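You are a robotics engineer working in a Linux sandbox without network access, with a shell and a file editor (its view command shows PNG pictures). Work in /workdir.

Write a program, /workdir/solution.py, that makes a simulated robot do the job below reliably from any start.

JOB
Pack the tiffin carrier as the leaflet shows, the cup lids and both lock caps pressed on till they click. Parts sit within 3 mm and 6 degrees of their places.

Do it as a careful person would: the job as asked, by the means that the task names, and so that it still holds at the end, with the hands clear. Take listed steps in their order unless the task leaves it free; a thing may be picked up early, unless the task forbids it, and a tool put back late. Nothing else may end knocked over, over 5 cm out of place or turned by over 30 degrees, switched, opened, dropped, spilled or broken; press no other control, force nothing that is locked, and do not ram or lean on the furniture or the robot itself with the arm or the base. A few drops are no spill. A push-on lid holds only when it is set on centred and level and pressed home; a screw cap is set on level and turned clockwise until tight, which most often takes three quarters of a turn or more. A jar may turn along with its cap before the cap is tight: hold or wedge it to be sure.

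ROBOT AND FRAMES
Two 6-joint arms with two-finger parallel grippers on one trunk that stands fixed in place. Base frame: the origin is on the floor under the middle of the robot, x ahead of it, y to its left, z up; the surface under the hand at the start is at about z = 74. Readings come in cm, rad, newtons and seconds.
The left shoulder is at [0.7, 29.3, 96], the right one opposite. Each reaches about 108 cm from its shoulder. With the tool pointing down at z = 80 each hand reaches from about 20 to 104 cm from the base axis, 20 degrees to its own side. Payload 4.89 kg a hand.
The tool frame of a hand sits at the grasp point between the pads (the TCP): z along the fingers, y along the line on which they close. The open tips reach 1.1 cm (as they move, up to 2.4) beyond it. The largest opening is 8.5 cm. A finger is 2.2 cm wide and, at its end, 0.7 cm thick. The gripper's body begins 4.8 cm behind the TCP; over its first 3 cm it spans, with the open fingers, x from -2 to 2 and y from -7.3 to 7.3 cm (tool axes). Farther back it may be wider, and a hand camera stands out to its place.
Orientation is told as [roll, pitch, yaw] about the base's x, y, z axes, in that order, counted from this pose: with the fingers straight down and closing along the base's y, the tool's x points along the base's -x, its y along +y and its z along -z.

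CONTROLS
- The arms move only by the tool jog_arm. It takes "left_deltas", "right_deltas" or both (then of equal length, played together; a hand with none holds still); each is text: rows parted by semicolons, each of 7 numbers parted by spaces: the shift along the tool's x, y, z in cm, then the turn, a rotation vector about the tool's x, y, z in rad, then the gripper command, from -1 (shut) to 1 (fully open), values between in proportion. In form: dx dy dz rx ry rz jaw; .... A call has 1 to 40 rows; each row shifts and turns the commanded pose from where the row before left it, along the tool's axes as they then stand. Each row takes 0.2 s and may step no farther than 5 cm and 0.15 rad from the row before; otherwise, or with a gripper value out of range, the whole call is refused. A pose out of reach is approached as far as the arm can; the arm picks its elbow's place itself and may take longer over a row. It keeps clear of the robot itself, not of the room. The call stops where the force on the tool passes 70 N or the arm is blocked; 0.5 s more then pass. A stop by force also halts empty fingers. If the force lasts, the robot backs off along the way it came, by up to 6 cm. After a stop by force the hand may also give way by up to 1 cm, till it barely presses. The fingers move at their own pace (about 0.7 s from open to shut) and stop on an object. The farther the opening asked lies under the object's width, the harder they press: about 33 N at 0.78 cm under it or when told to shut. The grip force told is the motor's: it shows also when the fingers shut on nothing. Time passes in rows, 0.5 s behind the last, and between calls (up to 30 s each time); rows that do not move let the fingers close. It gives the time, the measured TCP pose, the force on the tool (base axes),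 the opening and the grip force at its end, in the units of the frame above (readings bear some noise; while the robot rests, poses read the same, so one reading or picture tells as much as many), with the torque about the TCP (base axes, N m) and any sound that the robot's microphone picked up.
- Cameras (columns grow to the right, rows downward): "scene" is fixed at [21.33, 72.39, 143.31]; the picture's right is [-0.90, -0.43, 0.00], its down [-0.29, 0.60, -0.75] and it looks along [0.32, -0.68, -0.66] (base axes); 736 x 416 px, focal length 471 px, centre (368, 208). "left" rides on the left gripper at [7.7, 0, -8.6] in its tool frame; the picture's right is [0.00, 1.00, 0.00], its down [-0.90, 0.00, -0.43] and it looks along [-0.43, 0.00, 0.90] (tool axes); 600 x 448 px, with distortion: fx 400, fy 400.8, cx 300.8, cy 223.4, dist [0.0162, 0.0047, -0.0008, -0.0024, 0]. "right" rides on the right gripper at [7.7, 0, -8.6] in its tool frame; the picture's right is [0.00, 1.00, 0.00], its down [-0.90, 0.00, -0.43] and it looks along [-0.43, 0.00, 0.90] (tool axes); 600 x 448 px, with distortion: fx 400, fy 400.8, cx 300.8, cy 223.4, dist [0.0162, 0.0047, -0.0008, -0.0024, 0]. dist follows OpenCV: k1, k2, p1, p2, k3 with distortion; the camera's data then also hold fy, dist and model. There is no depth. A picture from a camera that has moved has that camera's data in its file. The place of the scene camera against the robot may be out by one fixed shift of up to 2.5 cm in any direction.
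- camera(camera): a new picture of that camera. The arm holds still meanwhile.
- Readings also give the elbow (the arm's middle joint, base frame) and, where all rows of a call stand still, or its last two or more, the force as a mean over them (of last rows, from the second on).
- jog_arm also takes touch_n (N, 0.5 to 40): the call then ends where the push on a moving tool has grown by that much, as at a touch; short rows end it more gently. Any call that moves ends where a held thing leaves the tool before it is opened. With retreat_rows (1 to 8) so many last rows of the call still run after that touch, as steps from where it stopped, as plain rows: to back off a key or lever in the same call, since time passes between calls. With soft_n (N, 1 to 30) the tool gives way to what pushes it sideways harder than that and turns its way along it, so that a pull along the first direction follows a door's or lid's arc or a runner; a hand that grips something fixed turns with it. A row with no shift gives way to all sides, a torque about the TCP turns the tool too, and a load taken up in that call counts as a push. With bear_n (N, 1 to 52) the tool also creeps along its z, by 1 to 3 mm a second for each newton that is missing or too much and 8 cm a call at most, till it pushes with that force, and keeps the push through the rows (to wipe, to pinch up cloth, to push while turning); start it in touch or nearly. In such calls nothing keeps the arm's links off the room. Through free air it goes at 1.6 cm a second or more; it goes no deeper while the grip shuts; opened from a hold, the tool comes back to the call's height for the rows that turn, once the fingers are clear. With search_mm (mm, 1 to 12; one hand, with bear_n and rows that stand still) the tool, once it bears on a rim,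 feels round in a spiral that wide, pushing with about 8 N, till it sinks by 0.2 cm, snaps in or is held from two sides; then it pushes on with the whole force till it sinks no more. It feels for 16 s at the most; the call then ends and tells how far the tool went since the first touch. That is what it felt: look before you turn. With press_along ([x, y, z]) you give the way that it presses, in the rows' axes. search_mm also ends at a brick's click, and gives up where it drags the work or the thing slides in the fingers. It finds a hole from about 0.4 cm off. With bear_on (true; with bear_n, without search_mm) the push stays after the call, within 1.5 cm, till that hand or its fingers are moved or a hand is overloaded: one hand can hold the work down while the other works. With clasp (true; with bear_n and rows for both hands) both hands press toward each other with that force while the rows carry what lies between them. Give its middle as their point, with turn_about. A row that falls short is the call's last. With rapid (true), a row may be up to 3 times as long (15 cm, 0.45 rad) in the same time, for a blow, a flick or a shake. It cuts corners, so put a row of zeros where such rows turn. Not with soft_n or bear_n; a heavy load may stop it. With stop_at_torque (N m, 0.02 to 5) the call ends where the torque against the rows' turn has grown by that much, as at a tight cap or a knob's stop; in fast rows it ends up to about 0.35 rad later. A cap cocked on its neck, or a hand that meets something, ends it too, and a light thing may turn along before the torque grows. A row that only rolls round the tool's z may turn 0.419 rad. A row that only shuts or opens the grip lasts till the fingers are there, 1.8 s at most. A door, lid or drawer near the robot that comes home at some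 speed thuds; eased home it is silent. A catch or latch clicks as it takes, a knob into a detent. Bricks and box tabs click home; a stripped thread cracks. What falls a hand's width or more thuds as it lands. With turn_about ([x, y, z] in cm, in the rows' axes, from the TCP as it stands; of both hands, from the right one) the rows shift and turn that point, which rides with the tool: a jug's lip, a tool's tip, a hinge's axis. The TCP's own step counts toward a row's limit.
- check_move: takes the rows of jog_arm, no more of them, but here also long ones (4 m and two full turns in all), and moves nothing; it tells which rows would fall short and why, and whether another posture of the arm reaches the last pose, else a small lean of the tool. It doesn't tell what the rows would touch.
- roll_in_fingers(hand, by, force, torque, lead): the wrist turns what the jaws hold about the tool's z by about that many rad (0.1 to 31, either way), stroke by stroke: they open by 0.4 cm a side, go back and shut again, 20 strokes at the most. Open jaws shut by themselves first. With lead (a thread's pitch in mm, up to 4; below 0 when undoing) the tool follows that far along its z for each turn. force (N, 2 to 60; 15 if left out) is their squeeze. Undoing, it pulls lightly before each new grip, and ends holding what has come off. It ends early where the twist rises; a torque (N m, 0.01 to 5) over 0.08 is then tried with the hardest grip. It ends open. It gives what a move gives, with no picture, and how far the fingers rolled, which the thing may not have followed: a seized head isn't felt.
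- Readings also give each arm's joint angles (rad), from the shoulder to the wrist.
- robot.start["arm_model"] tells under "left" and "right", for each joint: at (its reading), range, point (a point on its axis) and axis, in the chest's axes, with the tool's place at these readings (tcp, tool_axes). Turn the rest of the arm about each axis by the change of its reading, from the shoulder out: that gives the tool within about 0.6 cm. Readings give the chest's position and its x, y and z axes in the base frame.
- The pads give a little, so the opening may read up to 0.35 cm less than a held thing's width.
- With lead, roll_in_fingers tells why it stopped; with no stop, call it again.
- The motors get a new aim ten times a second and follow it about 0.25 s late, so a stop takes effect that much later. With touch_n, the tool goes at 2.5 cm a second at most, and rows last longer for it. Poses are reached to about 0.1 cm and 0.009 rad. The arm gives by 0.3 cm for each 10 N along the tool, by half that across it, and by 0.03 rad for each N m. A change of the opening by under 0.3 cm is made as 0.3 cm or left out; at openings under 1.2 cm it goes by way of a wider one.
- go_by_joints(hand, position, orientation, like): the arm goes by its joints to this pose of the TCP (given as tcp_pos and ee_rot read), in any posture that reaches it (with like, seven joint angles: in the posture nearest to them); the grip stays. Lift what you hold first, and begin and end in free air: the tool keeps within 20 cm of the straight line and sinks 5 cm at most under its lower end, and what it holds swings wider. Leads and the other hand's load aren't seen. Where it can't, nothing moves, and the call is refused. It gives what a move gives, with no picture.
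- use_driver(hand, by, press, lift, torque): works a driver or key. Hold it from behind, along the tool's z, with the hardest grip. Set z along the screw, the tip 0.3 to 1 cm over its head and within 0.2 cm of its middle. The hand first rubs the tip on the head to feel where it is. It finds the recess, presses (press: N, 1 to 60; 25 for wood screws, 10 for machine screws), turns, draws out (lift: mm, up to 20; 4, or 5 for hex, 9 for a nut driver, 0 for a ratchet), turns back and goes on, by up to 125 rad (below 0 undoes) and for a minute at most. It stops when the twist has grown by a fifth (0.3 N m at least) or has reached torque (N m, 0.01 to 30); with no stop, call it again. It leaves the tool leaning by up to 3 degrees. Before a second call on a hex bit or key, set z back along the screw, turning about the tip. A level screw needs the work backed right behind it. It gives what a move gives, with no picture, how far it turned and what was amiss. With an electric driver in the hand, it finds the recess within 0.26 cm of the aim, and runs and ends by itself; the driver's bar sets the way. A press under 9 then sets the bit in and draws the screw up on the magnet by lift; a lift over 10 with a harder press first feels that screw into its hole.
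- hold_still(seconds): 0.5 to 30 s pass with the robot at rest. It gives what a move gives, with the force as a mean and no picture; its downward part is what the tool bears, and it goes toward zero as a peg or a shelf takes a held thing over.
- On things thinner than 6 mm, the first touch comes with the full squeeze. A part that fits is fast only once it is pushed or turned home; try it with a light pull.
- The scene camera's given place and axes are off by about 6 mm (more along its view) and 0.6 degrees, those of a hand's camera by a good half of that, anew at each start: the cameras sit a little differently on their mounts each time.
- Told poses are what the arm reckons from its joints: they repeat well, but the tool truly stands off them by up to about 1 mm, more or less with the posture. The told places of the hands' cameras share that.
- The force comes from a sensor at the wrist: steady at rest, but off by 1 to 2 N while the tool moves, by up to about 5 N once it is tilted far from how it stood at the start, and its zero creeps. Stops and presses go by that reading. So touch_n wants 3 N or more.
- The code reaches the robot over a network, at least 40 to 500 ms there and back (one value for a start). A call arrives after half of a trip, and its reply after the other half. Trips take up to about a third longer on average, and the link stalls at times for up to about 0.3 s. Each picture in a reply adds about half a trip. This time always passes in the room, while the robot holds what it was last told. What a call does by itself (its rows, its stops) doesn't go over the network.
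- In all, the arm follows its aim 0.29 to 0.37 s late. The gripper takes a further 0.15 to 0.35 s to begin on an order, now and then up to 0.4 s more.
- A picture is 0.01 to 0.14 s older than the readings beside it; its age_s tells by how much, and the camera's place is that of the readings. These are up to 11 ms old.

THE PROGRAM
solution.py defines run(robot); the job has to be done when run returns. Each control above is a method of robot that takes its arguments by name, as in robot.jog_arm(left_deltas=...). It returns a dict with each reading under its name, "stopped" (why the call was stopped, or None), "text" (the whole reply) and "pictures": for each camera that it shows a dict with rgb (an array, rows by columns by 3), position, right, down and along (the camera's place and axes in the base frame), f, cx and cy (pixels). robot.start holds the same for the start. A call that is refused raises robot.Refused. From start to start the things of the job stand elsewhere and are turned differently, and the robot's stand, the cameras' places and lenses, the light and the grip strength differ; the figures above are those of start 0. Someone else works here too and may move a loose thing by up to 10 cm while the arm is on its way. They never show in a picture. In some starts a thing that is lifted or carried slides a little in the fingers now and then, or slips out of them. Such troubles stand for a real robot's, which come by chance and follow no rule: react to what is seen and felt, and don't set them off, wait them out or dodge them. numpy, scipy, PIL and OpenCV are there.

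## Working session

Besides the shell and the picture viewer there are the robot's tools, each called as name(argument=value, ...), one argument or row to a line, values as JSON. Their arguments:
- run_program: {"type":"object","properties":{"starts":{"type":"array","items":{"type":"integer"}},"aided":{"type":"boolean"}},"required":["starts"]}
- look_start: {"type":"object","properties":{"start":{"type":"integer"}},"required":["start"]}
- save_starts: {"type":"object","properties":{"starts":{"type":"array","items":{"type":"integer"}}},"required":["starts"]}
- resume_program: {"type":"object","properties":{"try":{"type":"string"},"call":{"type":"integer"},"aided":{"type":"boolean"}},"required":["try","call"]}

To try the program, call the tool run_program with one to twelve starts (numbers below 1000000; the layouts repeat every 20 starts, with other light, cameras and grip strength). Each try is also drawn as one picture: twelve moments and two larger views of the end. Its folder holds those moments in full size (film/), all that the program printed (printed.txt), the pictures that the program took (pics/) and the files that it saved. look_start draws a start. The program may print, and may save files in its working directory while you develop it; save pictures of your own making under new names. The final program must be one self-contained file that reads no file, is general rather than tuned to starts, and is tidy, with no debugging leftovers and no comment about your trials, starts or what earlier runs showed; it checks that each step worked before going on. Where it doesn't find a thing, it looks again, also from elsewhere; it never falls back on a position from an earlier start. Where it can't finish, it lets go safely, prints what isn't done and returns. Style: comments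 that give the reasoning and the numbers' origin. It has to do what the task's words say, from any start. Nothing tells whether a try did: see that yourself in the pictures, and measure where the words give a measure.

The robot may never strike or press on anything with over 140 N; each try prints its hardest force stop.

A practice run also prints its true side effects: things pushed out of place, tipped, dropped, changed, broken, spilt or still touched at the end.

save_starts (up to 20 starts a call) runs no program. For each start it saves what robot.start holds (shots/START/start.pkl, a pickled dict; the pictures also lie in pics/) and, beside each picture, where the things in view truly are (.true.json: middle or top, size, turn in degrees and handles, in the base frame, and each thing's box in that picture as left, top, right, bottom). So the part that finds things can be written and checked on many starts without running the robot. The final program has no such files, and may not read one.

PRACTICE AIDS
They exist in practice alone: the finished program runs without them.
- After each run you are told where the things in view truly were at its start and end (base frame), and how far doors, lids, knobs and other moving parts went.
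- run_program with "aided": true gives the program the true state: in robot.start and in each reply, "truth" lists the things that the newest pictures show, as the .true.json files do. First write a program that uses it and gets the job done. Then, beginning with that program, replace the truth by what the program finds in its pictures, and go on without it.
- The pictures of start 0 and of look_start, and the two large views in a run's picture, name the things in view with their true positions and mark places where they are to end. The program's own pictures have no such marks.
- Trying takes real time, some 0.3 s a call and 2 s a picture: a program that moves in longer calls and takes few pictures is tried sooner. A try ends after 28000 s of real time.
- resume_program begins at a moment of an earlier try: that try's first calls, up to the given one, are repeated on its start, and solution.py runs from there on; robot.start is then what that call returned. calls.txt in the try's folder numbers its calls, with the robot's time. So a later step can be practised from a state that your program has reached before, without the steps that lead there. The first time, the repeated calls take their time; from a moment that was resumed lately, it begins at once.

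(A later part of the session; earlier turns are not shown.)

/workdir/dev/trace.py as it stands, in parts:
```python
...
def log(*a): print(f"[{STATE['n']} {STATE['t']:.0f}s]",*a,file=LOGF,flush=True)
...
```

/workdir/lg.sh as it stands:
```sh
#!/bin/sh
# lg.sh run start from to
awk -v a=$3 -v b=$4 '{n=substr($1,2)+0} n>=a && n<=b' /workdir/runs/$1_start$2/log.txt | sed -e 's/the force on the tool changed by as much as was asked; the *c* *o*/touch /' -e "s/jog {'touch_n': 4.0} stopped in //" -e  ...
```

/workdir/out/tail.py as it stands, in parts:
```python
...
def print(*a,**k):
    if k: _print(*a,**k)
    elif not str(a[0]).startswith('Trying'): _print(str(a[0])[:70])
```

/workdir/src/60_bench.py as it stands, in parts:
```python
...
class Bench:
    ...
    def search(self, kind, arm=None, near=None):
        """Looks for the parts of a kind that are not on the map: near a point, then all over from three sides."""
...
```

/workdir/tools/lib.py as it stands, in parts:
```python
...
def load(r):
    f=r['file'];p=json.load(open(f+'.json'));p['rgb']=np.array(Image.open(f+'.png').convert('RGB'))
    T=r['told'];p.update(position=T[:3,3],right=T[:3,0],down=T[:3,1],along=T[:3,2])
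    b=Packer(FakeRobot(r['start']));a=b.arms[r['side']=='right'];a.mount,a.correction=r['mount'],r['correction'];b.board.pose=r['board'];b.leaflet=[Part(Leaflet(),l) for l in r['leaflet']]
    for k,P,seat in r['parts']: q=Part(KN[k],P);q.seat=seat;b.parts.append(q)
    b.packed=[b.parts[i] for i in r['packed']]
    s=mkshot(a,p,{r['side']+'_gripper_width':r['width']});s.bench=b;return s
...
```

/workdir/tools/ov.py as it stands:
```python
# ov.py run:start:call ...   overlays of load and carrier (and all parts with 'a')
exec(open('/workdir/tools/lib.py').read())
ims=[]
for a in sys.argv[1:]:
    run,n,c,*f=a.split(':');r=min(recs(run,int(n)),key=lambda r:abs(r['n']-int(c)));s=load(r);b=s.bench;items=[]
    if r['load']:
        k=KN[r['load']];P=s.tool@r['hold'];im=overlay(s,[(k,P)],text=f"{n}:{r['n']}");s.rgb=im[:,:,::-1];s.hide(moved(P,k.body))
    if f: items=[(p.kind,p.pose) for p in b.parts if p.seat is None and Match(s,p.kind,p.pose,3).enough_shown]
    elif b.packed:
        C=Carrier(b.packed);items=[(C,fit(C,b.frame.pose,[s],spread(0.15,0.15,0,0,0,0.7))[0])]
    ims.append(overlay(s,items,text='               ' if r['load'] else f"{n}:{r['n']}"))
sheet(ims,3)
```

run_program(
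  starts=[208,209,210,211,212,213,214,215,216,217,218,219],
  aided=true,
)

```text
start 208: the program ran to its end; ended at 681 s after 317 calls; force stops 0; side effects: none; picture: runs/033_start208/film.png
truly, at the start (base frame, cm): tiffin frame middle [79.5, -9.5, 84.4], turned -90.0 degrees; green tiffin tier middle [92.6, 25.9, 77.6], turned 179.0 degrees; cream tiffin tier middle [83.5, 9.0, 77.6], turned 0.0 degrees; pink tiffin tier middle [83.5, -28.0, 77.6], turned 0.0 degrees; dhal cup middle [81.1, 41.9, 75.5], turned -30.0 degrees; dhal cup middle [72.7, 28.2, 76.5], turned 63.0 degrees; roti parcel middle [64.4, 18.3, 76.6], turned -10.0 degrees; roti parcel middle [70.7, 9.0, 76.6], turned -90.0 degrees; vadai fritter middle [58.1, -46.0, 75.6], turned 179.0 degrees; vadai fritter middle [69.9, -40.4, 76.1], turned 149.0 degrees; vadai fritter middle [57.8, -13.3, 75.5], turned 38.0 degrees; vadai fritter middle [70.2, -33.0, 76.1], turned -90.0 degrees; tiffin cover middle [83.1, -46.1, 76.6], turned -162.0 degrees; tiffin handle middle [64.5, -9.5, 78.8], turned -90.0 degrees; orange cup lid middle [61.8, 36.7, 75.3], turned -171.0 degrees; orange cup lid middle [63.3, 26.9, 75.8], turned 180.0 degrees
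truly, at the end (base frame, cm): tiffin frame middle [79.5, -9.5, 84.4], turned -90.0 degrees; green tiffin tier middle [88.3, 0.1, 80.9], turned 161.0 degrees; cream tiffin tier middle [83.5, 9.1, 77.6], turned 0.0 degrees; pink tiffin tier middle [83.5, -28.0, 77.6], turned 0.0 degrees; dhal cup middle [81.1, 41.9, 75.5], turned -30.0 degrees; dhal cup middle [72.7, 28.2, 76.5], turned 63.0 degrees; roti parcel middle [64.4, 18.3, 76.6], turned -10.0 degrees; roti parcel middle [70.7, 9.0, 76.6], turned -90.0 degrees; vadai fritter middle [58.1, -46.0, 75.6], turned 179.0 degrees; vadai fritter middle [69.9, -40.4, 76.1], turned 149.0 degrees; vadai fritter middle [57.8, -13.3, 75.5], turned 38.0 degrees; vadai fritter middle [70.2, -33.0, 76.1], turned -90.0 degrees; tiffin cover middle [83.1, -46.1, 76.6], turned -162.0 degrees; tiffin handle middle [64.5, -9.5, 78.8], turned -90.0 degrees; orange cup lid middle [61.8, 36.7, 75.3], turned -171.0 degrees; orange cup lid middle [63.3, 26.9, 75.8], turned 180.0 degrees
Giving up: the green tier could not be packed. Not packed: green tier,

start 209: the program ran to its end; ended at 1906 s after 748 calls; force stops 0; side effects: tf vadai0 on the floor; picture: runs/033_start209/film.png
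truly, at the start (base frame, cm): tiffin frame middle [75.8, 13.4, 84.4], turned 0.0 degrees; green tiffin tier middle [83.4, 51.1, 77.6], turned 116.0 degrees; cream tiffin tier middle [78.5, 29.0, 77.6], turned 0.0 degrees; pink tiffin tier middle [78.5, -8.0, 77.6], turned 0.0 degrees; dhal cup middle [65.5, 50.0, 76.5], turned -90.0 degrees; dhal cup middle [65.5, 41.5, 76.5], turned -90.0 degrees; roti parcel middle [53.4, 27.4, 76.4], turned 78.0 degrees; roti parcel middle [65.7, 29.0, 76.6], turned -90.0 degrees; vadai fritter middle [53.7, 7.9, 75.7], turned -17.0 degrees; vadai fritter middle [52.5, -29.5, 75.3], turned -133.0 degrees; vadai fritter middle [60.9, -27.6, 76.1], turned -108.0 degrees; vadai fritter middle [55.2, -11.6, 76.1], turned 166.0 degrees; tiffin cover middle [79.5, -25.3, 76.6], turned -90.0 degrees; tiffin handle middle [59.5, 10.5, 78.8], turned -90.0 degrees; orange cup lid middle [56.3, 53.8, 75.6], turned 9.0 degrees; orange cup lid middle [54.8, 43.5, 75.8], turned 155.0 degrees
truly, at the end (base frame, cm): 
Giving up: the vadai could not be packed. Not packed: vadai, cover, ha

start 210: the program ran to its end; ended at 2435 s after 745 calls; force stops 0; side effects: none; picture: runs/033_start210/film.png
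truly, at the start (base frame, cm): tiffin frame middle [63.5, -9.9, 84.4], turned -90.0 degrees; green tiffin tier middle [73.1, 31.2, 77.6], turned 41.0 degrees; cream tiffin tier middle [67.6, 8.6, 77.6], turned 0.0 degrees; pink tiffin tier middle [67.5, -28.4, 77.6], turned 0.0 degrees; dhal cup middle [54.6, 29.6, 76.5], turned -90.0 degrees; dhal cup middle [49.1, 40.0, 75.5], turned -168.0 degrees; roti parcel middle [46.4, 4.3, 76.6], turned 176.0 degrees; roti parcel middle [54.8, 8.6, 76.6], turned -90.0 degrees; vadai fritter middle [46.3, -39.3, 76.1], turned 165.0 degrees; vadai fritter middle [75.4, -14.4, 76.1], turned -29.0 degrees; vadai fritter middle [42.4, -11.0, 75.6], turned 140.0 degrees; vadai fritter middle [50.5, -28.1, 76.1], turned 134.0 degrees; tiffin cover middle [68.5, -45.7, 76.6], turned -90.0 degrees; tiffin handle middle [48.5, -9.9, 78.8], turned -90.0 degrees; orange cup lid middle [46.3, 11.8, 75.8], turned -174.0 degrees; orange cup lid middle [52.5, 20.8, 75.8], turned -143.0 degrees
truly, at the end (base frame, cm): tiffin frame middle [63.6, -9.9, 84.4], turned -90.0 degrees; green tiffin tier middle [63.7, -10.0, 78.9], turned -90.0 degrees; cream tiffin tier middle [63.6, -10.1, 83.6], turned -90.0 degrees; pink tiffin tier middle [63.6, -10.0, 88.3], turned 90.0 degrees; roti parcel middle [66.3, -10.1, 83.1], turned 90.0 degrees; roti parcel middle [61.1, -10.0, 83.1], turned -90.0 degrees; vadai fritter middle [61.0, -7.3, 87.3], turned -103.0 degrees; vadai fritter middle [60.7, -12.8, 87.3], turned -156.0 degrees; vadai fritter middle [66.2, -12.6, 87.3], turned 91.0 degrees; tiffin cover middle [63.5, -10.1, 92.0], turned -56.0 degrees; tiffin handle middle [63.6, -10.1, 94.2], turned -90.0 degrees; brass lock cap middle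 [61.2, -1.8, 75.8], turned 133.0 degrees; brass lock cap middle [63.6, -17.9, 93.6], turned -119.0 degrees; brown work board middle [60.5, -9.9, 75.1], turned -90.0 degrees
Giving up: the lock cap could not be packed. Not packed: lock cap.
Not parked: the right hand finds no free way.

start 211: the program ran to its end; ended at 1332 s after 424 calls; force stops 0; side effects: tf bail on the floor; picture: runs/033_start211/film.png
truly, at the start (base frame, cm): tiffin frame middle [69.7, -4.3, 84.4], turned -90.0 degrees; green tiffin tier middle [76.5, 35.2, 77.6], turned -104.0 degrees; cream tiffin tier middle [73.6, 14.2, 77.6], turned 0.0 degrees; pink tiffin tier middle [73.8, -22.8, 77.6], turned 0.0 degrees; dhal cup middle [61.2, 36.1, 76.5], turned 17.0 degrees; dhal cup middle [60.5, 26.6, 76.5], turned -90.0 degrees; roti parcel middle [50.6, 9.9, 76.6], turned -21.0 degrees; roti parcel middle [51.1, 20.1, 76.6], turned -45.0 degrees; vadai fritter middle [50.5, -23.1, 76.1], turned -77.0 degrees; vadai fritter middle [62.5, -37.2, 76.1], turned -115.0 degrees; vadai fritter middle [51.8, -37.5, 76.1], turned 135.0 degrees; vadai fritter middle [81.1, -11.7, 76.1], turned -156.0 degrees; tiffin cover middle [74.9, -40.1, 76.6], turned -90.0 degrees; tiffin handle middle [54.7, -4.4, 78.8], turned -90.0 degrees; orange cup lid middle [53.3, 38.2, 75.8], turned -80.0 degrees; orange cup lid middle [48.5, -2.0, 75.5], turned 87.0 degrees
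truly, at the end (base frame, cm): tiffin frame middle [69.7, -4.3, 84.4], turned -90.0 degrees; green tiffin tier middle [69.7, -4.2, 78.9], turned 90.0 degrees; cream tiffin tier middle [73.6, 14.2, 77.6], turned 0.0 degrees; pink tiffin tier middle [73.8, -22.8, 77.6], turned 0.0 degrees; dhal cup middle [66.5, -4.2, 78.3], turned 124.0 degrees; roti parcel middle [50.6, 9.9, 76.6], turned -21.0 degrees; roti parcel middle [51.1, 20.1, 76.6], turned -45.0 degrees; vadai fritter middle [62.5, -37.2, 76.1], turned -115.0 degrees; vadai fritter middle [51.8, -37.5, 76.1], turned 135.0 degrees; tiffin cover middle [74.9, -40.1, 76.6], turned -90.0 degrees; tiffin handle middle [40.9, 48.5, 0.9], turned 147.0 degrees; orange cup lid middle [70.9, 15.8, 77.4], turned -92.0 degrees; orange cup lid middle [73.1, -4.1, 79.6], turned 104.0 degrees; brass lock cap middle [48.2, -14.1, 74.8], turned -135.0 degrees; brown work board middle [66.7, -4.3, 75.1], turned -90.0 degrees
Giving up: the cup lid could not be packed. Not packed: cup lid, cream
Not parked: the right hand finds no free way.

start 212: the program ran to its end; ended at 1507 s after 384 calls; force stops 0; side effects: none; picture: runs/033_start212/film.png
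truly, at the start (base frame, cm): tiffin frame middle [72.1, -4.6, 84.4], turned -157.0 degrees; green tiffin tier middle [73.5, 31.0, 77.6], turned 0.0 degrees; cream tiffin tier middle [73.5, 14.0, 77.6], turned 0.0 degrees; pink tiffin tier middle [73.5, -23.0, 77.6], turned 0.0 degrees; dhal cup middle [54.0, 46.9, 75.5], turned 31.0 degrees; dhal cup middle [59.5, 31.5, 76.5], turned -80.0 degrees; roti parcel middle [52.6, 17.2, 76.6], turned -156.0 degrees; roti parcel middle [60.7, 14.0, 76.6], turned -90.0 degrees; vadai fritter middle [48.5, -23.8, 75.7], turned -64.0 degrees; vadai fritter middle [63.1, -40.8, 76.1], turned 157.0 degrees; vadai fritter middle [56.9, -19.1, 76.1], turned 179.0 degrees; vadai fritter middle [47.3, -7.1, 75.1], turned -100.0 degrees; tiffin cover middle [74.5, -40.3, 76.6], turned -90.0 degrees; tiffin handle middle [54.5, -4.5, 78.8], turned -90.0 degrees; orange cup lid middle [66.2, 47.7, 74.8], turned -96.0 degrees; orange cup lid middle [49.9, 29.6, 75.8], turned -49.0 degrees
truly, at the end (base frame, cm): tiffin frame middle [72.1, -4.5, 84.4], turned -156.0 degrees; green tiffin tier middle [72.0, -4.5, 78.9], turned 24.0 degrees; cream tiffin tier middle [73.5, 14.1, 77.6], turned 0.0 degrees; pink tiffin tier middle [73.5, -23.0, 77.6], turned 0.0 degrees; dhal cup middle [58.2, 26.3, 76.5], turned 4.0 degrees; dhal cup middle [73.4, -7.5, 78.3], turned -146.0 degrees; roti parcel middle [52.6, 17.2, 76.6], turned -156.0 degrees; roti parcel middle [60.7, 14.0, 76.6], turned -90.0 degrees; vadai fritter middle [48.5, -23.8, 75.7], turned -64.0 degrees; vadai fritter middle [63.1, -40.8, 76.1], turned 157.0 degrees; vadai fritter middle [56.9, -19.1, 76.1], turned 179.0 degrees; vadai fritter middle [47.3, -7.1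, 75.1], turned -100.0 degrees; tiffin cover middle [74.5, -40.3, 76.6], turned -90.0 degrees; tiffin handle middle [54.5, -4.5, 78.8], turned -90.0 degrees; orange cup lid middle [66.2, 47.7, 74.8], turned -96.0 degrees; orange cup lid middle [49.9, 29.6, 75.8], turned -49.0 degrees
Giving up: the dhal cup could not be packed. Not packed: dhal cup, cup

start 213: the program ran to its end; ended at 1943 s after 569 calls; force stops 0; side effects: none; picture: runs/033_start213/film.png
truly, at the start (base frame, cm): tiffin frame middle [79.5, 5.5, 84.4], turned -90.0 degrees; green tiffin tier middle [83.5, 41.0, 77.6], turned 0.0 degrees; cream tiffin tier middle [83.5, 24.0, 77.6], turned 0.0 degrees; pink tiffin tier middle [83.5, -13.0, 77.6], turned 0.0 degrees; dhal cup middle [70.5, 45.0, 76.5], turned -90.0 degrees; dhal cup middle [71.9, 54.9, 75.5], turned 47.0 degrees; roti parcel middle [57.6, 26.2, 76.1], turned 92.0 degrees; roti parcel middle [70.7, 24.0, 76.6], turned -90.0 degrees; vadai fritter middle [70.1, -22.9, 76.1], turned -86.0 degrees; vadai fritter middle [70.0, -8.1, 76.1], turned 65.0 degrees; vadai fritter middle [58.7, 13.7, 75.7], turned -92.0 degrees; vadai fritter middle [62.0, -24.1, 76.1], turned -74.0 degrees; tiffin cover middle [84.5, -30.3, 76.6], turned -90.0 degrees; tiffin handle middle [64.5, 5.5, 78.8], turned -90.0 degrees; orange cup lid middle [63.2, 51.8, 75.3], turned 97.0 degrees; orange cup lid middle [63.4, 40.5, 75.8], turned 0.0 degrees
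truly, at the end (base frame, cm): tiffin frame middle [79.5, 5.5, 84.4], turned -90.0 degrees; green tiffin tier middle [79.5, 5.4, 78.9], turned 91.0 degrees; cream tiffin tier middle [79.5, 5.4, 83.6], turned 91.0 degrees; pink tiffin tier middle [79.5, 5.4, 88.3], turned -89.0 degrees; tiffin cover middle [79.5, 5.5, 92.0], turned -58.0 degrees; tiffin handle middle [69.7, 5.3, 78.4], turned -91.0 degrees; brass lock cap middle [72.9, -28.7, 75.8], turned -151.0 degrees; brass lock cap middle [60.3, -3.1, 75.8], turned 110.0 degrees
Giving up: the handle could not be packed. Not packed: handle, lock ca

start 214: the program ran to its end; ended at 1701 s after 664 calls; force stops 0; side effects: none; picture: runs/033_start214/film.png
truly, at the start (base frame, cm): tiffin frame middle [79.5, 0.5, 84.4], turned -90.0 degrees; green tiffin tier middle [87.2, 43.3, 77.6], turned 107.0 degrees; cream tiffin tier middle [83.5, 19.0, 77.6], turned 0.0 degrees; pink tiffin tier middle [83.5, -18.0, 77.6], turned 0.0 degrees; dhal cup middle [70.5, 40.0, 76.5], turned -90.0 degrees; dhal cup middle [70.5, 31.5, 76.5], turned -90.0 degrees; roti parcel middle [60.5, 24.1, 76.6], turned -153.0 degrees; roti parcel middle [70.7, 19.0, 76.6], turned -90.0 degrees; vadai fritter middle [58.0, -29.9, 75.5], turned 40.0 degrees; vadai fritter middle [59.9, 4.7, 76.1], turned 95.0 degrees; vadai fritter middle [59.6, -13.8, 76.1], turned -165.0 degrees; vadai fritter middle [66.5, -27.4, 76.1], turned -8.0 degrees; tiffin cover middle [81.2, -36.8, 76.6], turned -63.0 degrees; tiffin handle middle [64.5, 0.5, 78.8], turned -90.0 degrees; orange cup lid middle [63.2, 33.6, 75.8], turned -73.0 degrees; orange cup lid middle [66.0, 54.8, 74.8], turned -6.0 degrees
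truly, at the end (base frame, cm): tiffin frame middle [79.5, 0.5, 84.4], turned -91.0 degrees; green tiffin tier middle [79.6, 0.5, 78.9], turned 89.0 degrees; cream tiffin tier middle [79.6, 0.5, 83.6], turned 89.0 degrees; pink tiffin tier middle [79.5, 0.6, 88.3], turned -90.0 degrees; tiffin cover middle [79.5, 0.6, 92.0], turned -37.0 degrees; tiffin handle middle [79.5, 0.6, 94.2], turned -91.0 degrees; brass lock cap middle [79.6, 8.5, 93.6], turned 123.0 degrees
The tiffin carrier is packed.

start 215: the program ran to its end; ended at 1856 s after 654 calls; force stops 0; side effects: none; picture: runs/033_start215/film.png
truly, at the start (base frame, cm): tiffin frame middle [79.5, -4.5, 84.4], turned -90.0 degrees; green tiffin tier middle [86.9, 34.1, 77.6], turned -12.0 degrees; cream tiffin tier middle [83.5, 14.0, 77.6], turned 0.0 degrees; pink tiffin tier middle [83.5, -23.0, 77.6], turned 0.0 degrees; dhal cup middle [70.5, 35.0, 76.5], turned -90.0 degrees; dhal cup middle [70.5, 26.5, 76.5], turned -90.0 degrees; roti parcel middle [61.4, 16.0, 76.6], turned -138.0 degrees; roti parcel middle [62.3, 46.4, 75.6], turned 9.0 degrees; vadai fritter middle [63.0, -20.5, 76.1], turned -90.0 degrees; vadai fritter middle [58.5, -29.3, 75.7], turned 12.0 degrees; vadai fritter middle [70.2, -20.5, 76.1], turned -90.0 degrees; vadai fritter middle [73.1, -36.6, 76.1], turned -33.0 degrees; tiffin cover middle [84.5, -40.3, 76.6], turned -90.0 degrees; tiffin handle middle [64.5, -4.5, 78.8], turned -90.0 degrees; orange cup lid middle [71.5, 45.6, 74.8], turned -94.0 degrees; orange cup lid middle [63.3, 26.0, 75.8], turned -90.0 degrees
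truly, at the end (base frame, cm): tiffin frame middle [79.5, -4.5, 84.4], turned -90.0 degrees; green tiffin tier middle [79.5, -4.3, 78.9], turned -90.0 degrees; cream tiffin tier middle [79.4, -4.4, 83.6], turned 90.0 degrees; pink tiffin tier middle [79.4, -4.4, 88.3], turned -90.0 degrees; roti parcel middle [82.2, -4.4, 83.1], turned -89.0 degrees; roti parcel middle [77.0, -4.4, 83.1], turned -90.0 degrees; vadai fritter middle [82.1, -6.9, 87.3], turned -143.0 degrees; vadai fritter middle [76.7, -1.7, 87.3], turned -18.0 degrees; vadai fritter middle [82.0, -1.7, 87.3], turned -23.0 degrees; vadai fritter middle [76.8, -7.1, 87.3], turned 39.0 degrees; tiffin cover middle [79.4, -4.5, 92.0], turned -71.0 degrees; tiffin handle middle [79.4, -4.4, 94.2], turned -90.0 degrees; brass lock cap middle [79.5, -12.5, 93.6], turned -121.0 degrees; brass lock cap middle [79.5, 3.5, 93.6], turned 139.0 degrees
The tiffin carrier is packed.

start 216: the program ran to its end; ended at 2313 s after 1095 calls; force stops 0; side effects: none; picture: runs/033_start216/film.png
truly, at the start (base frame, cm): tiffin frame middle [84.5, 5.5, 84.4], turned -90.0 degrees; green tiffin tier middle [91.0, 50.5, 77.5], turned 56.0 degrees; cream tiffin tier middle [88.5, 24.0, 77.6], turned 0.0 degrees; pink tiffin tier middle [88.5, -13.0, 77.6], turned 0.0 degrees; dhal cup middle [75.3, 57.2, 75.5], turned 10.0 degrees; dhal cup middle [75.5, 36.5, 76.5], turned -90.0 degrees; roti parcel middle [66.8, 20.1, 76.6], turned 16.0 degrees; roti parcel middle [75.7, 24.0, 76.6], turned -90.0 degrees; vadai fritter middle [62.6, -4.6, 75.4], turned -99.0 degrees; vadai fritter middle [63.7, -24.6, 75.7], turned -88.0 degrees; vadai fritter middle [68.9, -12.5, 76.1], turned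 25.0 degrees; vadai fritter middle [62.8, 9.6, 75.5], turned -10.0 degrees; tiffin cover middle [89.5, -30.3, 76.6], turned -90.0 degrees; tiffin handle middle [69.5, 5.5, 78.8], turned -90.0 degrees; orange cup lid middle [65.3, 55.0, 74.8], turned 72.0 degrees; orange cup lid middle [63.7, 38.2, 75.6], turned 167.0 degrees
truly, at the end (base frame, cm): tiffin frame middle [84.5, 5.5, 84.4], turned -90.0 degrees; green tiffin tier middle [84.6, 5.5, 78.9], turned 90.0 degrees; cream tiffin tier middle [88.5, 24.0, 77.6], turned 0.0 degrees; pink tiffin tier middle [88.5, -13.0, 77.6], turned 0.0 degrees; dhal cup middle [74.9, 57.2, 75.5], turned 34.0 degrees; dhal cup middle [88.1, 5.6, 78.9], turned -100.0 degrees; roti parcel middle [66.8, 20.1, 76.6], turned 16.0 degrees; roti parcel middle [75.7, 24.0, 76.6], turned -90.0 degrees; vadai fritter middle [62.6, -4.6, 75.4], turned -99.0 degrees; vadai fritter middle [63.7, -24.6, 75.7], turned -88.0 degrees; vadai fritter middle [68.9, -12.5, 76.1], turned 25.0 degrees; vadai fritter middle [62.8, 9.6, 75.5], turned -10.0 degrees; tiffin cover middle [89.5, -30.3, 76.6], turned -90.0 degrees; tiffin handle middle [69.5, 5.5, 78.8], turned -90.0 degrees; orange cup lid middle [65.3, 55.0, 74.8], turned 72.0 degrees; orange cup lid middle [63.7, 38.2, 75.6], turned 167.0 degrees
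Giving up: the dhal cup could not be packed. Not packed: dhal cup, dha

start 217: the program ran to its end; ended at 805 s after 319 calls; force stops 0; side effects: none; picture: runs/033_start217/film.png
truly, at the start (base frame, cm): tiffin frame middle [80.8, 10.0, 84.4], turned -90.0 degrees; green tiffin tier middle [91.8, 51.3, 77.6], turned -80.0 degrees; cream tiffin tier middle [84.8, 28.5, 77.6], turned 0.0 degrees; pink tiffin tier middle [84.9, -8.5, 77.6], turned 0.0 degrees; dhal cup middle [71.7, 49.4, 76.5], turned -90.0 degrees; dhal cup middle [71.7, 40.9, 76.5], turned -90.0 degrees; roti parcel middle [64.8, 28.4, 76.6], turned -90.0 degrees; roti parcel middle [72.0, 28.4, 76.6], turned -90.0 degrees; vadai fritter middle [72.2, -6.1, 76.1], turned 7.0 degrees; vadai fritter middle [67.4, -16.5, 76.1], turned -18.0 degrees; vadai fritter middle [75.6, -27.0, 76.1], turned 4.0 degrees; vadai fritter middle [58.1, 1.5, 75.1], turned 38.0 degrees; tiffin cover middle [86.0, -25.8, 76.6], turned -90.0 degrees; tiffin handle middle [65.8, 9.9, 78.8], turned -90.0 degrees; orange cup lid middle [70.4, 63.0, 74.8], turned 180.0 degrees; orange cup lid middle [61.0, 37.9, 75.8], turned 109.0 degrees
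truly, at the end (base frame, cm): tiffin frame middle [80.9, 10.0, 84.4], turned -90.0 degrees; green tiffin tier middle [80.7, 10.2, 90.9], turned -90.0 degrees; cream tiffin tier middle [84.8, 28.5, 77.6], turned 0.0 degrees; pink tiffin tier middle [84.9, -8.5, 77.6], turned 0.0 degrees; dhal cup middle [71.7, 49.4, 76.5], turned -90.0 degrees; dhal cup middle [71.7, 40.9, 76.5], turned -90.0 degrees; roti parcel middle [64.8, 28.4, 76.6], turned -90.0 degrees; roti parcel middle [72.0, 28.4, 76.6], turned -90.0 degrees; vadai fritter middle [72.2, -6.1, 76.1], turned 7.0 degrees; vadai fritter middle [67.4, -16.5, 76.1], turned -18.0 degrees; vadai fritter middle [75.6, -27.0, 76.1], turned 4.0 degrees; vadai fritter middle [58.1, 1.5, 75.1], turned 38.0 degrees; tiffin cover middle [86.0, -25.8, 76.6], turned -90.0 degrees; tiffin handle middle [65.8, 9.9, 78.8], turned -90.0 degrees; orange cup lid middle [70.4, 63.0, 74.8], turned 180.0 degrees; orange cup lid middle [61.0, 37.9, 75.8], turned 109.0 degrees
Giving up: the green tier could not be packed. Not packed: green tier,

start 218: the program ran to its end; ended at 1842 s after 573 calls; force stops 0; side effects: none; picture: runs/033_start218/film.png
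truly, at the start (base frame, cm): tiffin frame middle [74.5, 10.5, 84.4], turned -90.0 degrees; green tiffin tier middle [83.0, 53.7, 77.6], turned 22.0 degrees; cream tiffin tier middle [78.5, 29.0, 77.6], turned 0.0 degrees; pink tiffin tier middle [78.5, -8.0, 77.6], turned 0.0 degrees; dhal cup middle [65.5, 50.0, 76.5], turned -90.0 degrees; dhal cup middle [65.5, 41.5, 76.5], turned -90.0 degrees; roti parcel middle [55.9, 27.3, 76.6], turned -29.0 degrees; roti parcel middle [64.3, 58.7, 75.6], turned 158.0 degrees; vadai fritter middle [52.8, -9.7, 75.5], turned 116.0 degrees; vadai fritter middle [63.8, -29.2, 76.1], turned 150.0 degrees; vadai fritter middle [52.8, -25.5, 75.5], turned 89.0 degrees; vadai fritter middle [53.1, 5.2, 75.6], turned 119.0 degrees; tiffin cover middle [79.5, -25.3, 76.6], turned -90.0 degrees; tiffin handle middle [59.5, 10.5, 78.8], turned -90.0 degrees; orange cup lid middle [58.3, 50.0, 75.8], turned -90.0 degrees; orange cup lid middle [58.3, 41.0, 75.8], turned -90.0 degrees
truly, at the end (base frame, cm): tiffin frame middle [68.6, 10.2, 84.4], turned -91.0 degrees; green tiffin tier middle [68.7, 10.2, 78.9], turned -91.0 degrees; cream tiffin tier middle [68.7, 10.2, 83.6], turned -91.0 degrees; pink tiffin tier middle [68.7, 10.1, 88.3], turned 89.0 degrees; tiffin cover middle [68.8, 10.1, 92.0], turned -56.0 degrees; tiffin handle middle [64.7, -1.6, 76.5], turned -12.0 degrees; brass lock cap middle [63.1, -0.6, 75.8], turned 112.0 degrees; brass lock cap middle [68.0, -19.4, 75.8], turned -128.0 degrees
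Giving up: the handle could not be packed. Not packed: handle, lock ca

start 219: the program ran to its end; ended at 1258 s after 488 calls; force stops 0; side effects: tf cup0 on the floor; picture: runs/033_start219/film.png
truly, at the start (base frame, cm): tiffin frame middle [64.5, 10.5, 84.4], turned -90.0 degrees; green tiffin tier middle [74.3, 53.2, 77.6], turned -81.0 degrees; cream tiffin tier middle [75.5, 29.1, 77.6], turned 178.0 degrees; pink tiffin tier middle [68.5, -8.0, 77.6], turned 0.0 degrees; dhal cup middle [43.1, 22.9, 76.1], turned 155.0 degrees; dhal cup middle [61.3, 44.7, 76.5], turned 29.0 degrees; roti parcel middle [62.1, 56.6, 76.3], turned 84.0 degrees; roti parcel middle [57.9, 24.4, 76.6], turned -2.0 degrees; vadai fritter middle [46.7, -21.2, 76.1], turned -122.0 degrees; vadai fritter middle [50.5, -2.9, 76.1], turned 158.0 degrees; vadai fritter middle [43.5, 14.5, 75.7], turned 72.0 degrees; vadai fritter middle [57.2, -25.1, 76.1], turned -1.0 degrees; tiffin cover middle [69.5, -25.3, 76.6], turned -90.0 degrees; tiffin handle middle [49.5, 10.5, 78.8], turned -90.0 degrees; orange cup lid middle [46.2, 54.3, 75.5], turned -21.0 degrees; orange cup lid middle [57.2, 36.5, 75.8], turned 100.0 degrees
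truly, at the end (base frame, cm): tiffin frame middle [64.5, 10.5, 84.4], turned -90.0 degrees; green tiffin tier middle [64.4, 10.5, 78.9], turned 90.0 degrees; cream tiffin tier middle [75.5, 29.1, 77.6], turned 178.0 degrees; pink tiffin tier middle [68.5, -8.0, 77.6], turned 0.0 degrees; dhal cup middle [67.7, 10.5, 78.3], turned 11.0 degrees; roti parcel middle [62.1, 56.6, 76.3], turned 84.0 degrees; roti parcel middle [57.9, 24.4, 76.6], turned -2.0 degrees; vadai fritter middle [46.7, -21.2, 76.1], turned -122.0 degrees; vadai fritter middle [50.5, -2.9, 76.1], turned 158.0 degrees; vadai fritter middle [43.5, 14.5, 75.7], turned 72.0 degrees; vadai fritter middle [57.2, -25.1, 76.1], turned -1.0 degrees; tiffin cover middle [69.5, -25.3, 76.6], turned -90.0 degrees; tiffin handle middle [49.5, 10.5, 78.8], turned -90.0 degrees; orange cup lid middle [46.2, 54.3, 75.5], turned -21.0 degrees; orange cup lid middle [57.2, 36.5, 75.8], turned 100.0 degrees; brass lock cap middle [56.2, -7.5, 75.8], turned 71.0 degrees
Giving up: the dhal cup could not be packed. Not packed: dhal cup, cup
```

```bash
cd /workdir; cat > tools/dr.py <<'E'
import sys,re,glob,pickle,numpy as np
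np.set_printoptions(suppress=True,precision=1)
TN={'green':'green','cream':'cream','pink':'pink','dhal':'dhal','cup':'lid','roti':'roti','vadai':'vadai','cover':'cover','handle':'handle','lock':'cap'}
for d in sorted(glob.glob(f'/workdir/runs/{sys.argv[1]}_start*')):
    L=open(d+'/log.txt').read().split('\n');R=pickle.load(open(d+'/rec.pkl','rb'))['rec'];print('##',d[-3:],open(d+'/printed.txt').read().strip().split('\n')[-1][:40]);k=None;errs=[]
    def flush():
        if errs:
            o=[]
            for n,e in errs:
                if o and o[-1][1]==e: o[-1][2]+=1
                else: o.append([n,e,1])
            print('      ','; '.join(f'{n} {e}'+(f' x{c}' if c>1 else '') for n,e,c in o)[:330])
        errs.clear()
    for l in L:
        m=re.match(r'\[(\d+) ',l)
        if not m: continue
        n=int(m.group(1))
        if 'ATTEMPT' in l: k=l.split()[3]
        if 'DROP' in l or 'left the tool' in l:
            flush();at=np.array([float(x) for x in re.search(r'(?:at|tcp) \[([^]]*)\]',l).group(1).replace(',',' ').split()])
            T=[t for r in R if n<r['n']<n+20 for t in r['truth'] if TN[k] in t['name']];B=[np.array(t['centre']) for r in R if r['n']<n and not r['load'] for t in r['truth'] if TN[k] in t['name']][-6:]
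            T=sorted(T,key=lambda t:np.linalg.norm(t['centre'][:2]-at[:2]))
            print(' ',n,'DROP' if 'DROP' in l else 'slip',k,at,l.split('frame')[1].strip() if 'frame' in l else '','->',(np.array(T[0]['centre']),T[0]['tilt']) if T else None)
        if '! attempt' in l and '(test)' not in l: errs.append((n,re.sub(r'the (green tier|dhal cup|cup lid|roti parcel|vadai|cover|handle|lock cap|pink tier|cream tier) ','',l.split('! attempt ')[1])[:34]))
    flush()
E
python tools/dr.py 033
```

```text
## 208 Giving up: the green tier could not be p
  68 DROP green [91.5  4.7 98. ] [ 14.1  -11.99  23.06] -> (array([88.3,  0.1, 80.9]), 37)
       160 a green tier is nowhere to be seen x3
## 209 Giving up: the vadai could not be packed
  223 slip roti [65.7 29.1 89.5]  -> (array([65.8, 29. , 76.6]), 0)
       230 slipped out of the fingers
  333 slip vadai [ 55.7 -11.8  77.8]  -> (array([ 55.2, -11.6,  81. ]), 0)
  341 DROP vadai [70.9  2.2 95.1] [ -4.99 -11.29  20.15] -> (array([70.8,  2.2, 76.1]), 0)
  499 DROP vadai [54.3  8.7 87.9] [-21.54  -4.54  13.  ] -> None
       591 a vadai is nowhere to be seen x3
## 210 Not parked: the right hand finds no free
  482 DROP cover [ 68.5 -28.3  87.2] [-18.34  -4.96  12.  ] -> (array([ 68.4, -28.5,  76.6]), 0)
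  553 DROP lock [ 57.5 -31.3  84.9] [-21.31   6.     9.73] -> None
       568 was not where it was expected
  625 DROP lock [ 62.7  -6.5 102.2] [ 3.65  0.79 26.99] -> None
       640 was not where it was expected; 647 the right hand finds no free way x15
## 211 Not parked: the right hand finds no free
  112 slip dhal [61.2 36.1 81.9]  -> (array([61.2, 36.2, 76.5]), 0)
       119 slipped out of the fingers
  136 DROP dhal [61.9 -1.9 85.7] [ 2.32  7.72 10.85] -> (array([56.9, -0.9, 76.5]), 180)
       151 was not where it was expected
  162 slip dhal [57.5 -0.9 78.4]  -> (array([73.1, -4.1, 78.3]), 0)
  163 slip dhal [57.5 -0.9 78.3]  -> (array([73.1, -4.1, 78.3]), 0)
       232 the right arm was stopped: it fell; 303 is no longer under the hand; 320 was not where it was expected
  359 DROP cup [73.7 16.2 84.8] [20.34 -4.22  9.95] -> (array([73.7, 16.9, 77.1]), 19)
  416 DROP cup [69.9 14.5 89.1] [18.74 -0.26 14.1 ] -> (array([70.9, 15.8, 77.4]), 24)
       424 the right hand finds no free way x15
## 212 Giving up: the dhal cup could not be pac
  115 DROP dhal [67.2  8.5 85.7] [ 1.   13.78 10.82] -> (array([66.4,  7.7, 76.5]), 180)
       155 the fingers did not get hold of th x6
## 213 Giving up: the handle could not be packe
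  470 DROP cover [79.3  5.4 97. ] [ 0.    0.   21.95] -> (array([79.4,  5.5, 92. ]), 0)
  500 DROP handle [66.6  5.5 99.1] [ 0.14 12.71 24.15] -> (array([69.7,  5.3, 78.4]), 43)
       512 no hand can bring to its place x15
## 214 The tiffin carrier is packed.
  136 DROP cup [76.9 33.2 86.8] [32.67  2.74 11.87] -> (array([76.7, 33.1, 75.8]), 0)
  192 DROP cup [76.8 33.1 84.7] [32.57  2.88  9.69] -> (array([76.6, 33.1, 75.8]), 0)
  452 slip vadai [59.5  4.6 77.8]  -> (array([59.9,  4.7, 81.1]), 0)
## 215 The tiffin carrier is packed.
  92 DROP dhal [79.  -2.8 92.7] [ 1.64  0.36 17.82] -> (array([80.6, -3. , 79. ]), 0)
  203 DROP cup [75.6 -4.2 85.1] [ 0.26  3.72 10.1 ] -> (array([76.2, -4.3, 79.7]), 0)
  546 DROP handle [64.5 -4.6 99.3] [-0.07 14.88 24.15] -> (array([64.5, -4.4, 78.8]), 0)
## 216 Giving up: the dhal cup could not be pac
  69 DROP green [90.1 43.1 98.8] [37.65 -5.52 23.96] -> (array([89.4, 43. , 77.6]), 0)
  116 DROP dhal [86.3  6.1 92.7] [ 0.45 -1.75 17.81] -> (array([88.1,  5.6, 78.9]), 165)
       134 was not where it was expected; 198 does not go into its place x15
## 217 Giving up: the green tier could not be p
  70 DROP green [80.8  9.9 99.7] [ 0.   0.  24.7] -> (array([80.7, 10.2, 90.9]), 13)
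       162 a green tier is nowhere to be seen x3
## 218 Giving up: the handle could not be packe
  247 DROP roti [65.8 10.6 90.9] [ 0.43  2.94 15.95] -> (array([66.3, 10.2, 83.1]), 0)
  444 slip vadai [52.1  5.2 76.8]  -> (array([53.2,  5.2, 80.7]), 25)
       516 is no longer under the hand; 520 no hand can bring to its place x14
## 219 Giving up: the dhal cup could not be pac
  121 DROP dhal [43.7 22.5 86.3] [12.14 20.75 11.29] -> (array([67.7, 10.5, 78.3]), 0)
       136 was not where it was expected x14; 471 the fingers did not get hold of th; 487 was not where it was expected
```

```bash
cd /workdir; export OMP_NUM_THREADS=1 OPENBLAS_NUM_THREADS=1; cat > tools/tr.py <<'E'
# tr.py run start name : changes of a thing's true pose
import sys,pickle,numpy as np
np.set_printoptions(suppress=True,precision=1)
R=pickle.load(open(f'/workdir/runs/{sys.argv[1]}_start{sys.argv[2]}/rec.pkl','rb'))['rec'];last=None;ln=0
for r in R:
    for t in r['truth']:
        if sys.argv[3] in t['name']:
            c=np.r_[t['centre'],t['tilt']/10]
            if last is None or np.linalg.norm(c-last)>.25: print(ln,'->',r['n'],c[:3],t['tilt'],t['yaw'])
            last=c;ln=r['n']
E
python tools/tr.py 033 218 handle; python tools/tr.py 033 211 handle;  ./lg.sh 033 211 136 240 150 | grep -vE "carrier sc|find_carrier|ATTEMPT|hold \["
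```

```text
0 -> 3 [59.5 10.5 78.8] 0 -90.0
493 -> 500 [64.2 -5.6 83.9] 11 -2.0
500 -> 507 [64.7 -1.6 76.5] 81 -12.0
0 -> 3 [54.7 -4.4 78.8] 0 -90.0
159 -> 167 [40.9 48.5  0.9] 90 147.0
[136 343s] === DROP dhal cup at [61.86 -1.88 85.7] from frame [2.32 7.72 10.85]
[143 356s] measure dhal cup None
[147 365s] measure dhal cup None
[147 365s] search dhal cup
[151 373s] ! carry the dhal cup was not where it was expected
[151 373s] ! attempt the dhal cup was not where it was expected
[156 392s] measure dhal cup [56.78 -0.88 76.38] sc 0.83 tilt 175 err[-0.12 0.02 -0.12] tilt 175/180
[156 392s] plan_relay
[156 392s] carry right cost 3.1 g1.0 pick 2.1/6.40 put 0.0/6.40 lean 16,12 to [58.73 -24.41 78.]
[162 440s] jog {} stopped in row 3 (right: the held thing left the tool; the commanded pose is now the tcp [57.45, -0.93, 78.4] F [0.8, 0.5, 1.0] w 5.
[163 442s] jog {} stopped in row 1 (right: the held thing left the tool; the commanded pose is now the tcp [57.46, -0.91, 78.31] F [1.0, 0.0, 1.0] w 5
[165 446s] jog {} None thud, thud tcp [57.47, -0.93, 83.25] F [1.1, 0.6, -0.2] w 4.73
[165 446s] picked w 4.73 gf 37.0
[165 446s] put_down
[169 459s] row 19 (right: touch tcp [59.22, -24.35, 78.55] F [1.0, 0.1, 0.8] w 4.73
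[169 459s] left 0.48
[176 472s] measure dhal cup [58.83 -24.4 76.44] sc 0.88 tilt 175 err[0.03 -0.1 -0.06] tilt 175/180
[176 472s] plan_relay
[176 472s] carry left cost 11.9 g4.0 pick 4.4/6.40 put 3.5/6.40 lean 49,50 to [57.36 13.53 77.25]
[184 528s] picked w 4.87 gf 17.5
[184 528s] put_down
[196 562s] measure dhal cup [58.69 14.93 77.29] sc 0.76 tilt 85 err[-0.01 0.03 -0.11] tilt 85/86
[196 562s] plan_relay
[196 562s] carry right cost 8.4 g8.0 pick 0.0/6.40 put 0.4/6.40 lean 5,5 to [61.47 7.11 77.25]
[204 619s] picked w 4.87 gf 17.2
[204 619s] put_down
[208 633s] row 21 (right: touch tcp [61.54, 8.56, 78.66] F [0.2, 0.2, 1.0] w 4.87
[208 633s] left 0.27
[216 660s] measure dhal cup [61.5 8.64 77.31] sc 0.91 tilt 87 err[-0.1 0.04 0.01] tilt 87/86
[216 660s] plan_relay
[216 660s] carry right cost 8.8 g8.0 pick 0.4/6.40 put 0.4/6.40 lean 3,5 to [61.47 7.11 77.25]
[224 716s] picked w 4.84 gf 17.5
[224 716s] put_down
[228 723s] row 19 (right: touch tcp [61.49, 8.59, 78.8] F [0.2, 0.7, 1.1] w 4.84
[228 723s] left 0.32
[232 736s] ! attempt the right arm was stopped: it fell short
[236 752s] measure dhal cup [61.4 8.88 77.27] sc 0.85 tilt 85 err[-0.1 0.08 -0.03] tilt 85/86
[236 752s] plan_relay
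[236 752s] carry right cost 8.8 g8.0 pick 0.4/6.40 put 0.4/6.40 lean 5,5 to [61.47 7.11 77.25]
```

```bash
cd /workdir; export OMP_NUM_THREADS=1 OPENBLAS_NUM_THREADS=1; ./lg.sh 033 218 485 520 170 | grep -vE "ATTEMPT"; ./lg.sh 033 211 236 335 150 | grep -vE "carrier sc|find_carrier|ATTEMPT|hold \["; python tools/ov.py 033:218:493:a 033:218:497:a 033:218:500:a 033:211:154:a 033:211:156:a 033:211:159:a
```

```text
[489 1195s] measure handle [59.5 10.49 78.78] sc 0.90 tilt 0 err[-0. -0.01 -0.02] tilt 0/0 dyaw -0.0
[489 1195s] plan_relay
[489 1195s] carry right cost 16.8 g16.0 pick 0.2/2.80 put 0.6/2.80 lean 45,45 to [63.8 -5.86 75.]
[497 1227s] picked w 0.6 gf 30.3
[497 1227s] put_down
[500 1238s] hold [0. -0.01 -0.31][0.7 19.4 -0.3] sc 0.76 was err[-0.28 -0.27 0.03] tilt 0/11 dyaw 2.2 now err[-0.27 -0.49 0.24] tilt 19/11 dyaw 2.0
[502 1245s] row 10 (right: touch tcp [69.52, -7.83, 80.78] F [0.3, 2.1, -1.6] w 0.6
[502 1245s] left 1.50
[509 1261s] measure handle None
[513 1269s] measure handle [64.87 -0.49 75.07] sc 0.59 tilt 39 err[0.17 1.11 -1.43] tilt 39/81 dyaw -1.3
[513 1269s] plan_relay
[513 1269s] carry right cost 20.6 g16.0 pick 4.1/2.80 put 0.6/2.80 lean 6,45 to [63.8 -5.86 75.]
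[516 1282s] ! pick the handle is no longer under the hand
[516 1282s] ! carry the handle is no longer under the hand
[516 1282s] ! attempt the handle is no longer under the hand
[520 1295s] measure handle [64.54 -1.4 76.54] sc 0.65 tilt 77 err[-0.16 0.2 0.04] tilt 77/81 dyaw -1.5
[520 1295s] plan_relay
[520 1295s] ! plan_relay no hand can bring the handle to its place
[520 1295s] ! attempt no hand can bring the handle to its place
[236 752s] measure dhal cup [61.4 8.88 77.27] sc 0.85 tilt 85 err[-0.1 0.08 -0.03] tilt 85/86
[236 752s] plan_relay
[236 752s] carry right cost 8.8 g8.0 pick 0.4/6.40 put 0.4/6.40 lean 5,5 to [61.47 7.11 77.25]
[244 808s] picked w 4.87 gf 17.8
[244 808s] put_down
[248 816s] row 21 (right: touch tcp [61.55, 8.52, 78.62] F [0.2, 0.3, 0.8] w 4.87
[248 816s] left 0.22
[256 844s] measure dhal cup [61.51 8.5 77.29] sc 0.91 tilt 87 err[-0.09 0. -0.01] tilt 87/86
[256 844s] plan_relay
[256 844s] carry right cost 8.9 g8.0 pick 0.5/6.40 put 0.4/6.40 lean 3,5 to [61.47 7.11 77.25]
[264 899s] picked w 4.84 gf 17.4
[264 899s] put_down
[268 907s] row 20 (right: touch tcp [61.5, 8.58, 78.58] F [-0.5, 0.3, 0.2] w 4.84
[268 907s] left 0.26
[276 934s] measure dhal cup [61.53 8.87 77.38] sc 0.85 tilt 85 err[-0.17 0.07 -0.02] tilt 85/86
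[276 934s] plan_relay
[276 934s] carry left cost 10.4 g4.0 pick 5.3/6.40 put 1.1/6.40 lean 42,45 to [58.35 23.58 75.]
[283 960s] picked w 4.87 gf 17.5
[283 960s] put_down
[288 977s] row 20 (left: touch tcp [58.93, 23.9, 77.64] F [-0.7, -3.4, 2.4] w 4.87
[288 977s] left 0.31
[300 1008s] measure dhal cup [58.25 23.56 76.53] sc 0.96 tilt 0 err[-0.05 -0.04 0.03] tilt 0/0
[300 1008s] carry right cost 2.4 g0.0 pick 0.0/6.40 put 2.4/6.40 lean 0,0 to [66.33 -4.21 76.81]
[303 1015s] ! pick the dhal cup is no longer under the hand
[303 1015s] ! carry the dhal cup is no longer under the hand
[303 1015s] ! attempt the dhal cup is no longer under the hand
[312 1042s] measure dhal cup None
[316 1048s] measure dhal cup None
[316 1048s] search dhal cup
[320 1056s] ! attempt the dhal cup was not where it was expected
[328 1072s] measure dhal cup [61.57 19.64 76.44] sc 0.96 tilt 0 err[-0.13 -0.06 -0.06] tilt 0/0
[328 1072s] carry left cost 2.4 g0.0 pick 0.0/6.40 put 2.4/6.40 lean 0,0 to [66.3 -4.2 76.67]
[335 1090s] picked w 4.87 gf 16.9
```

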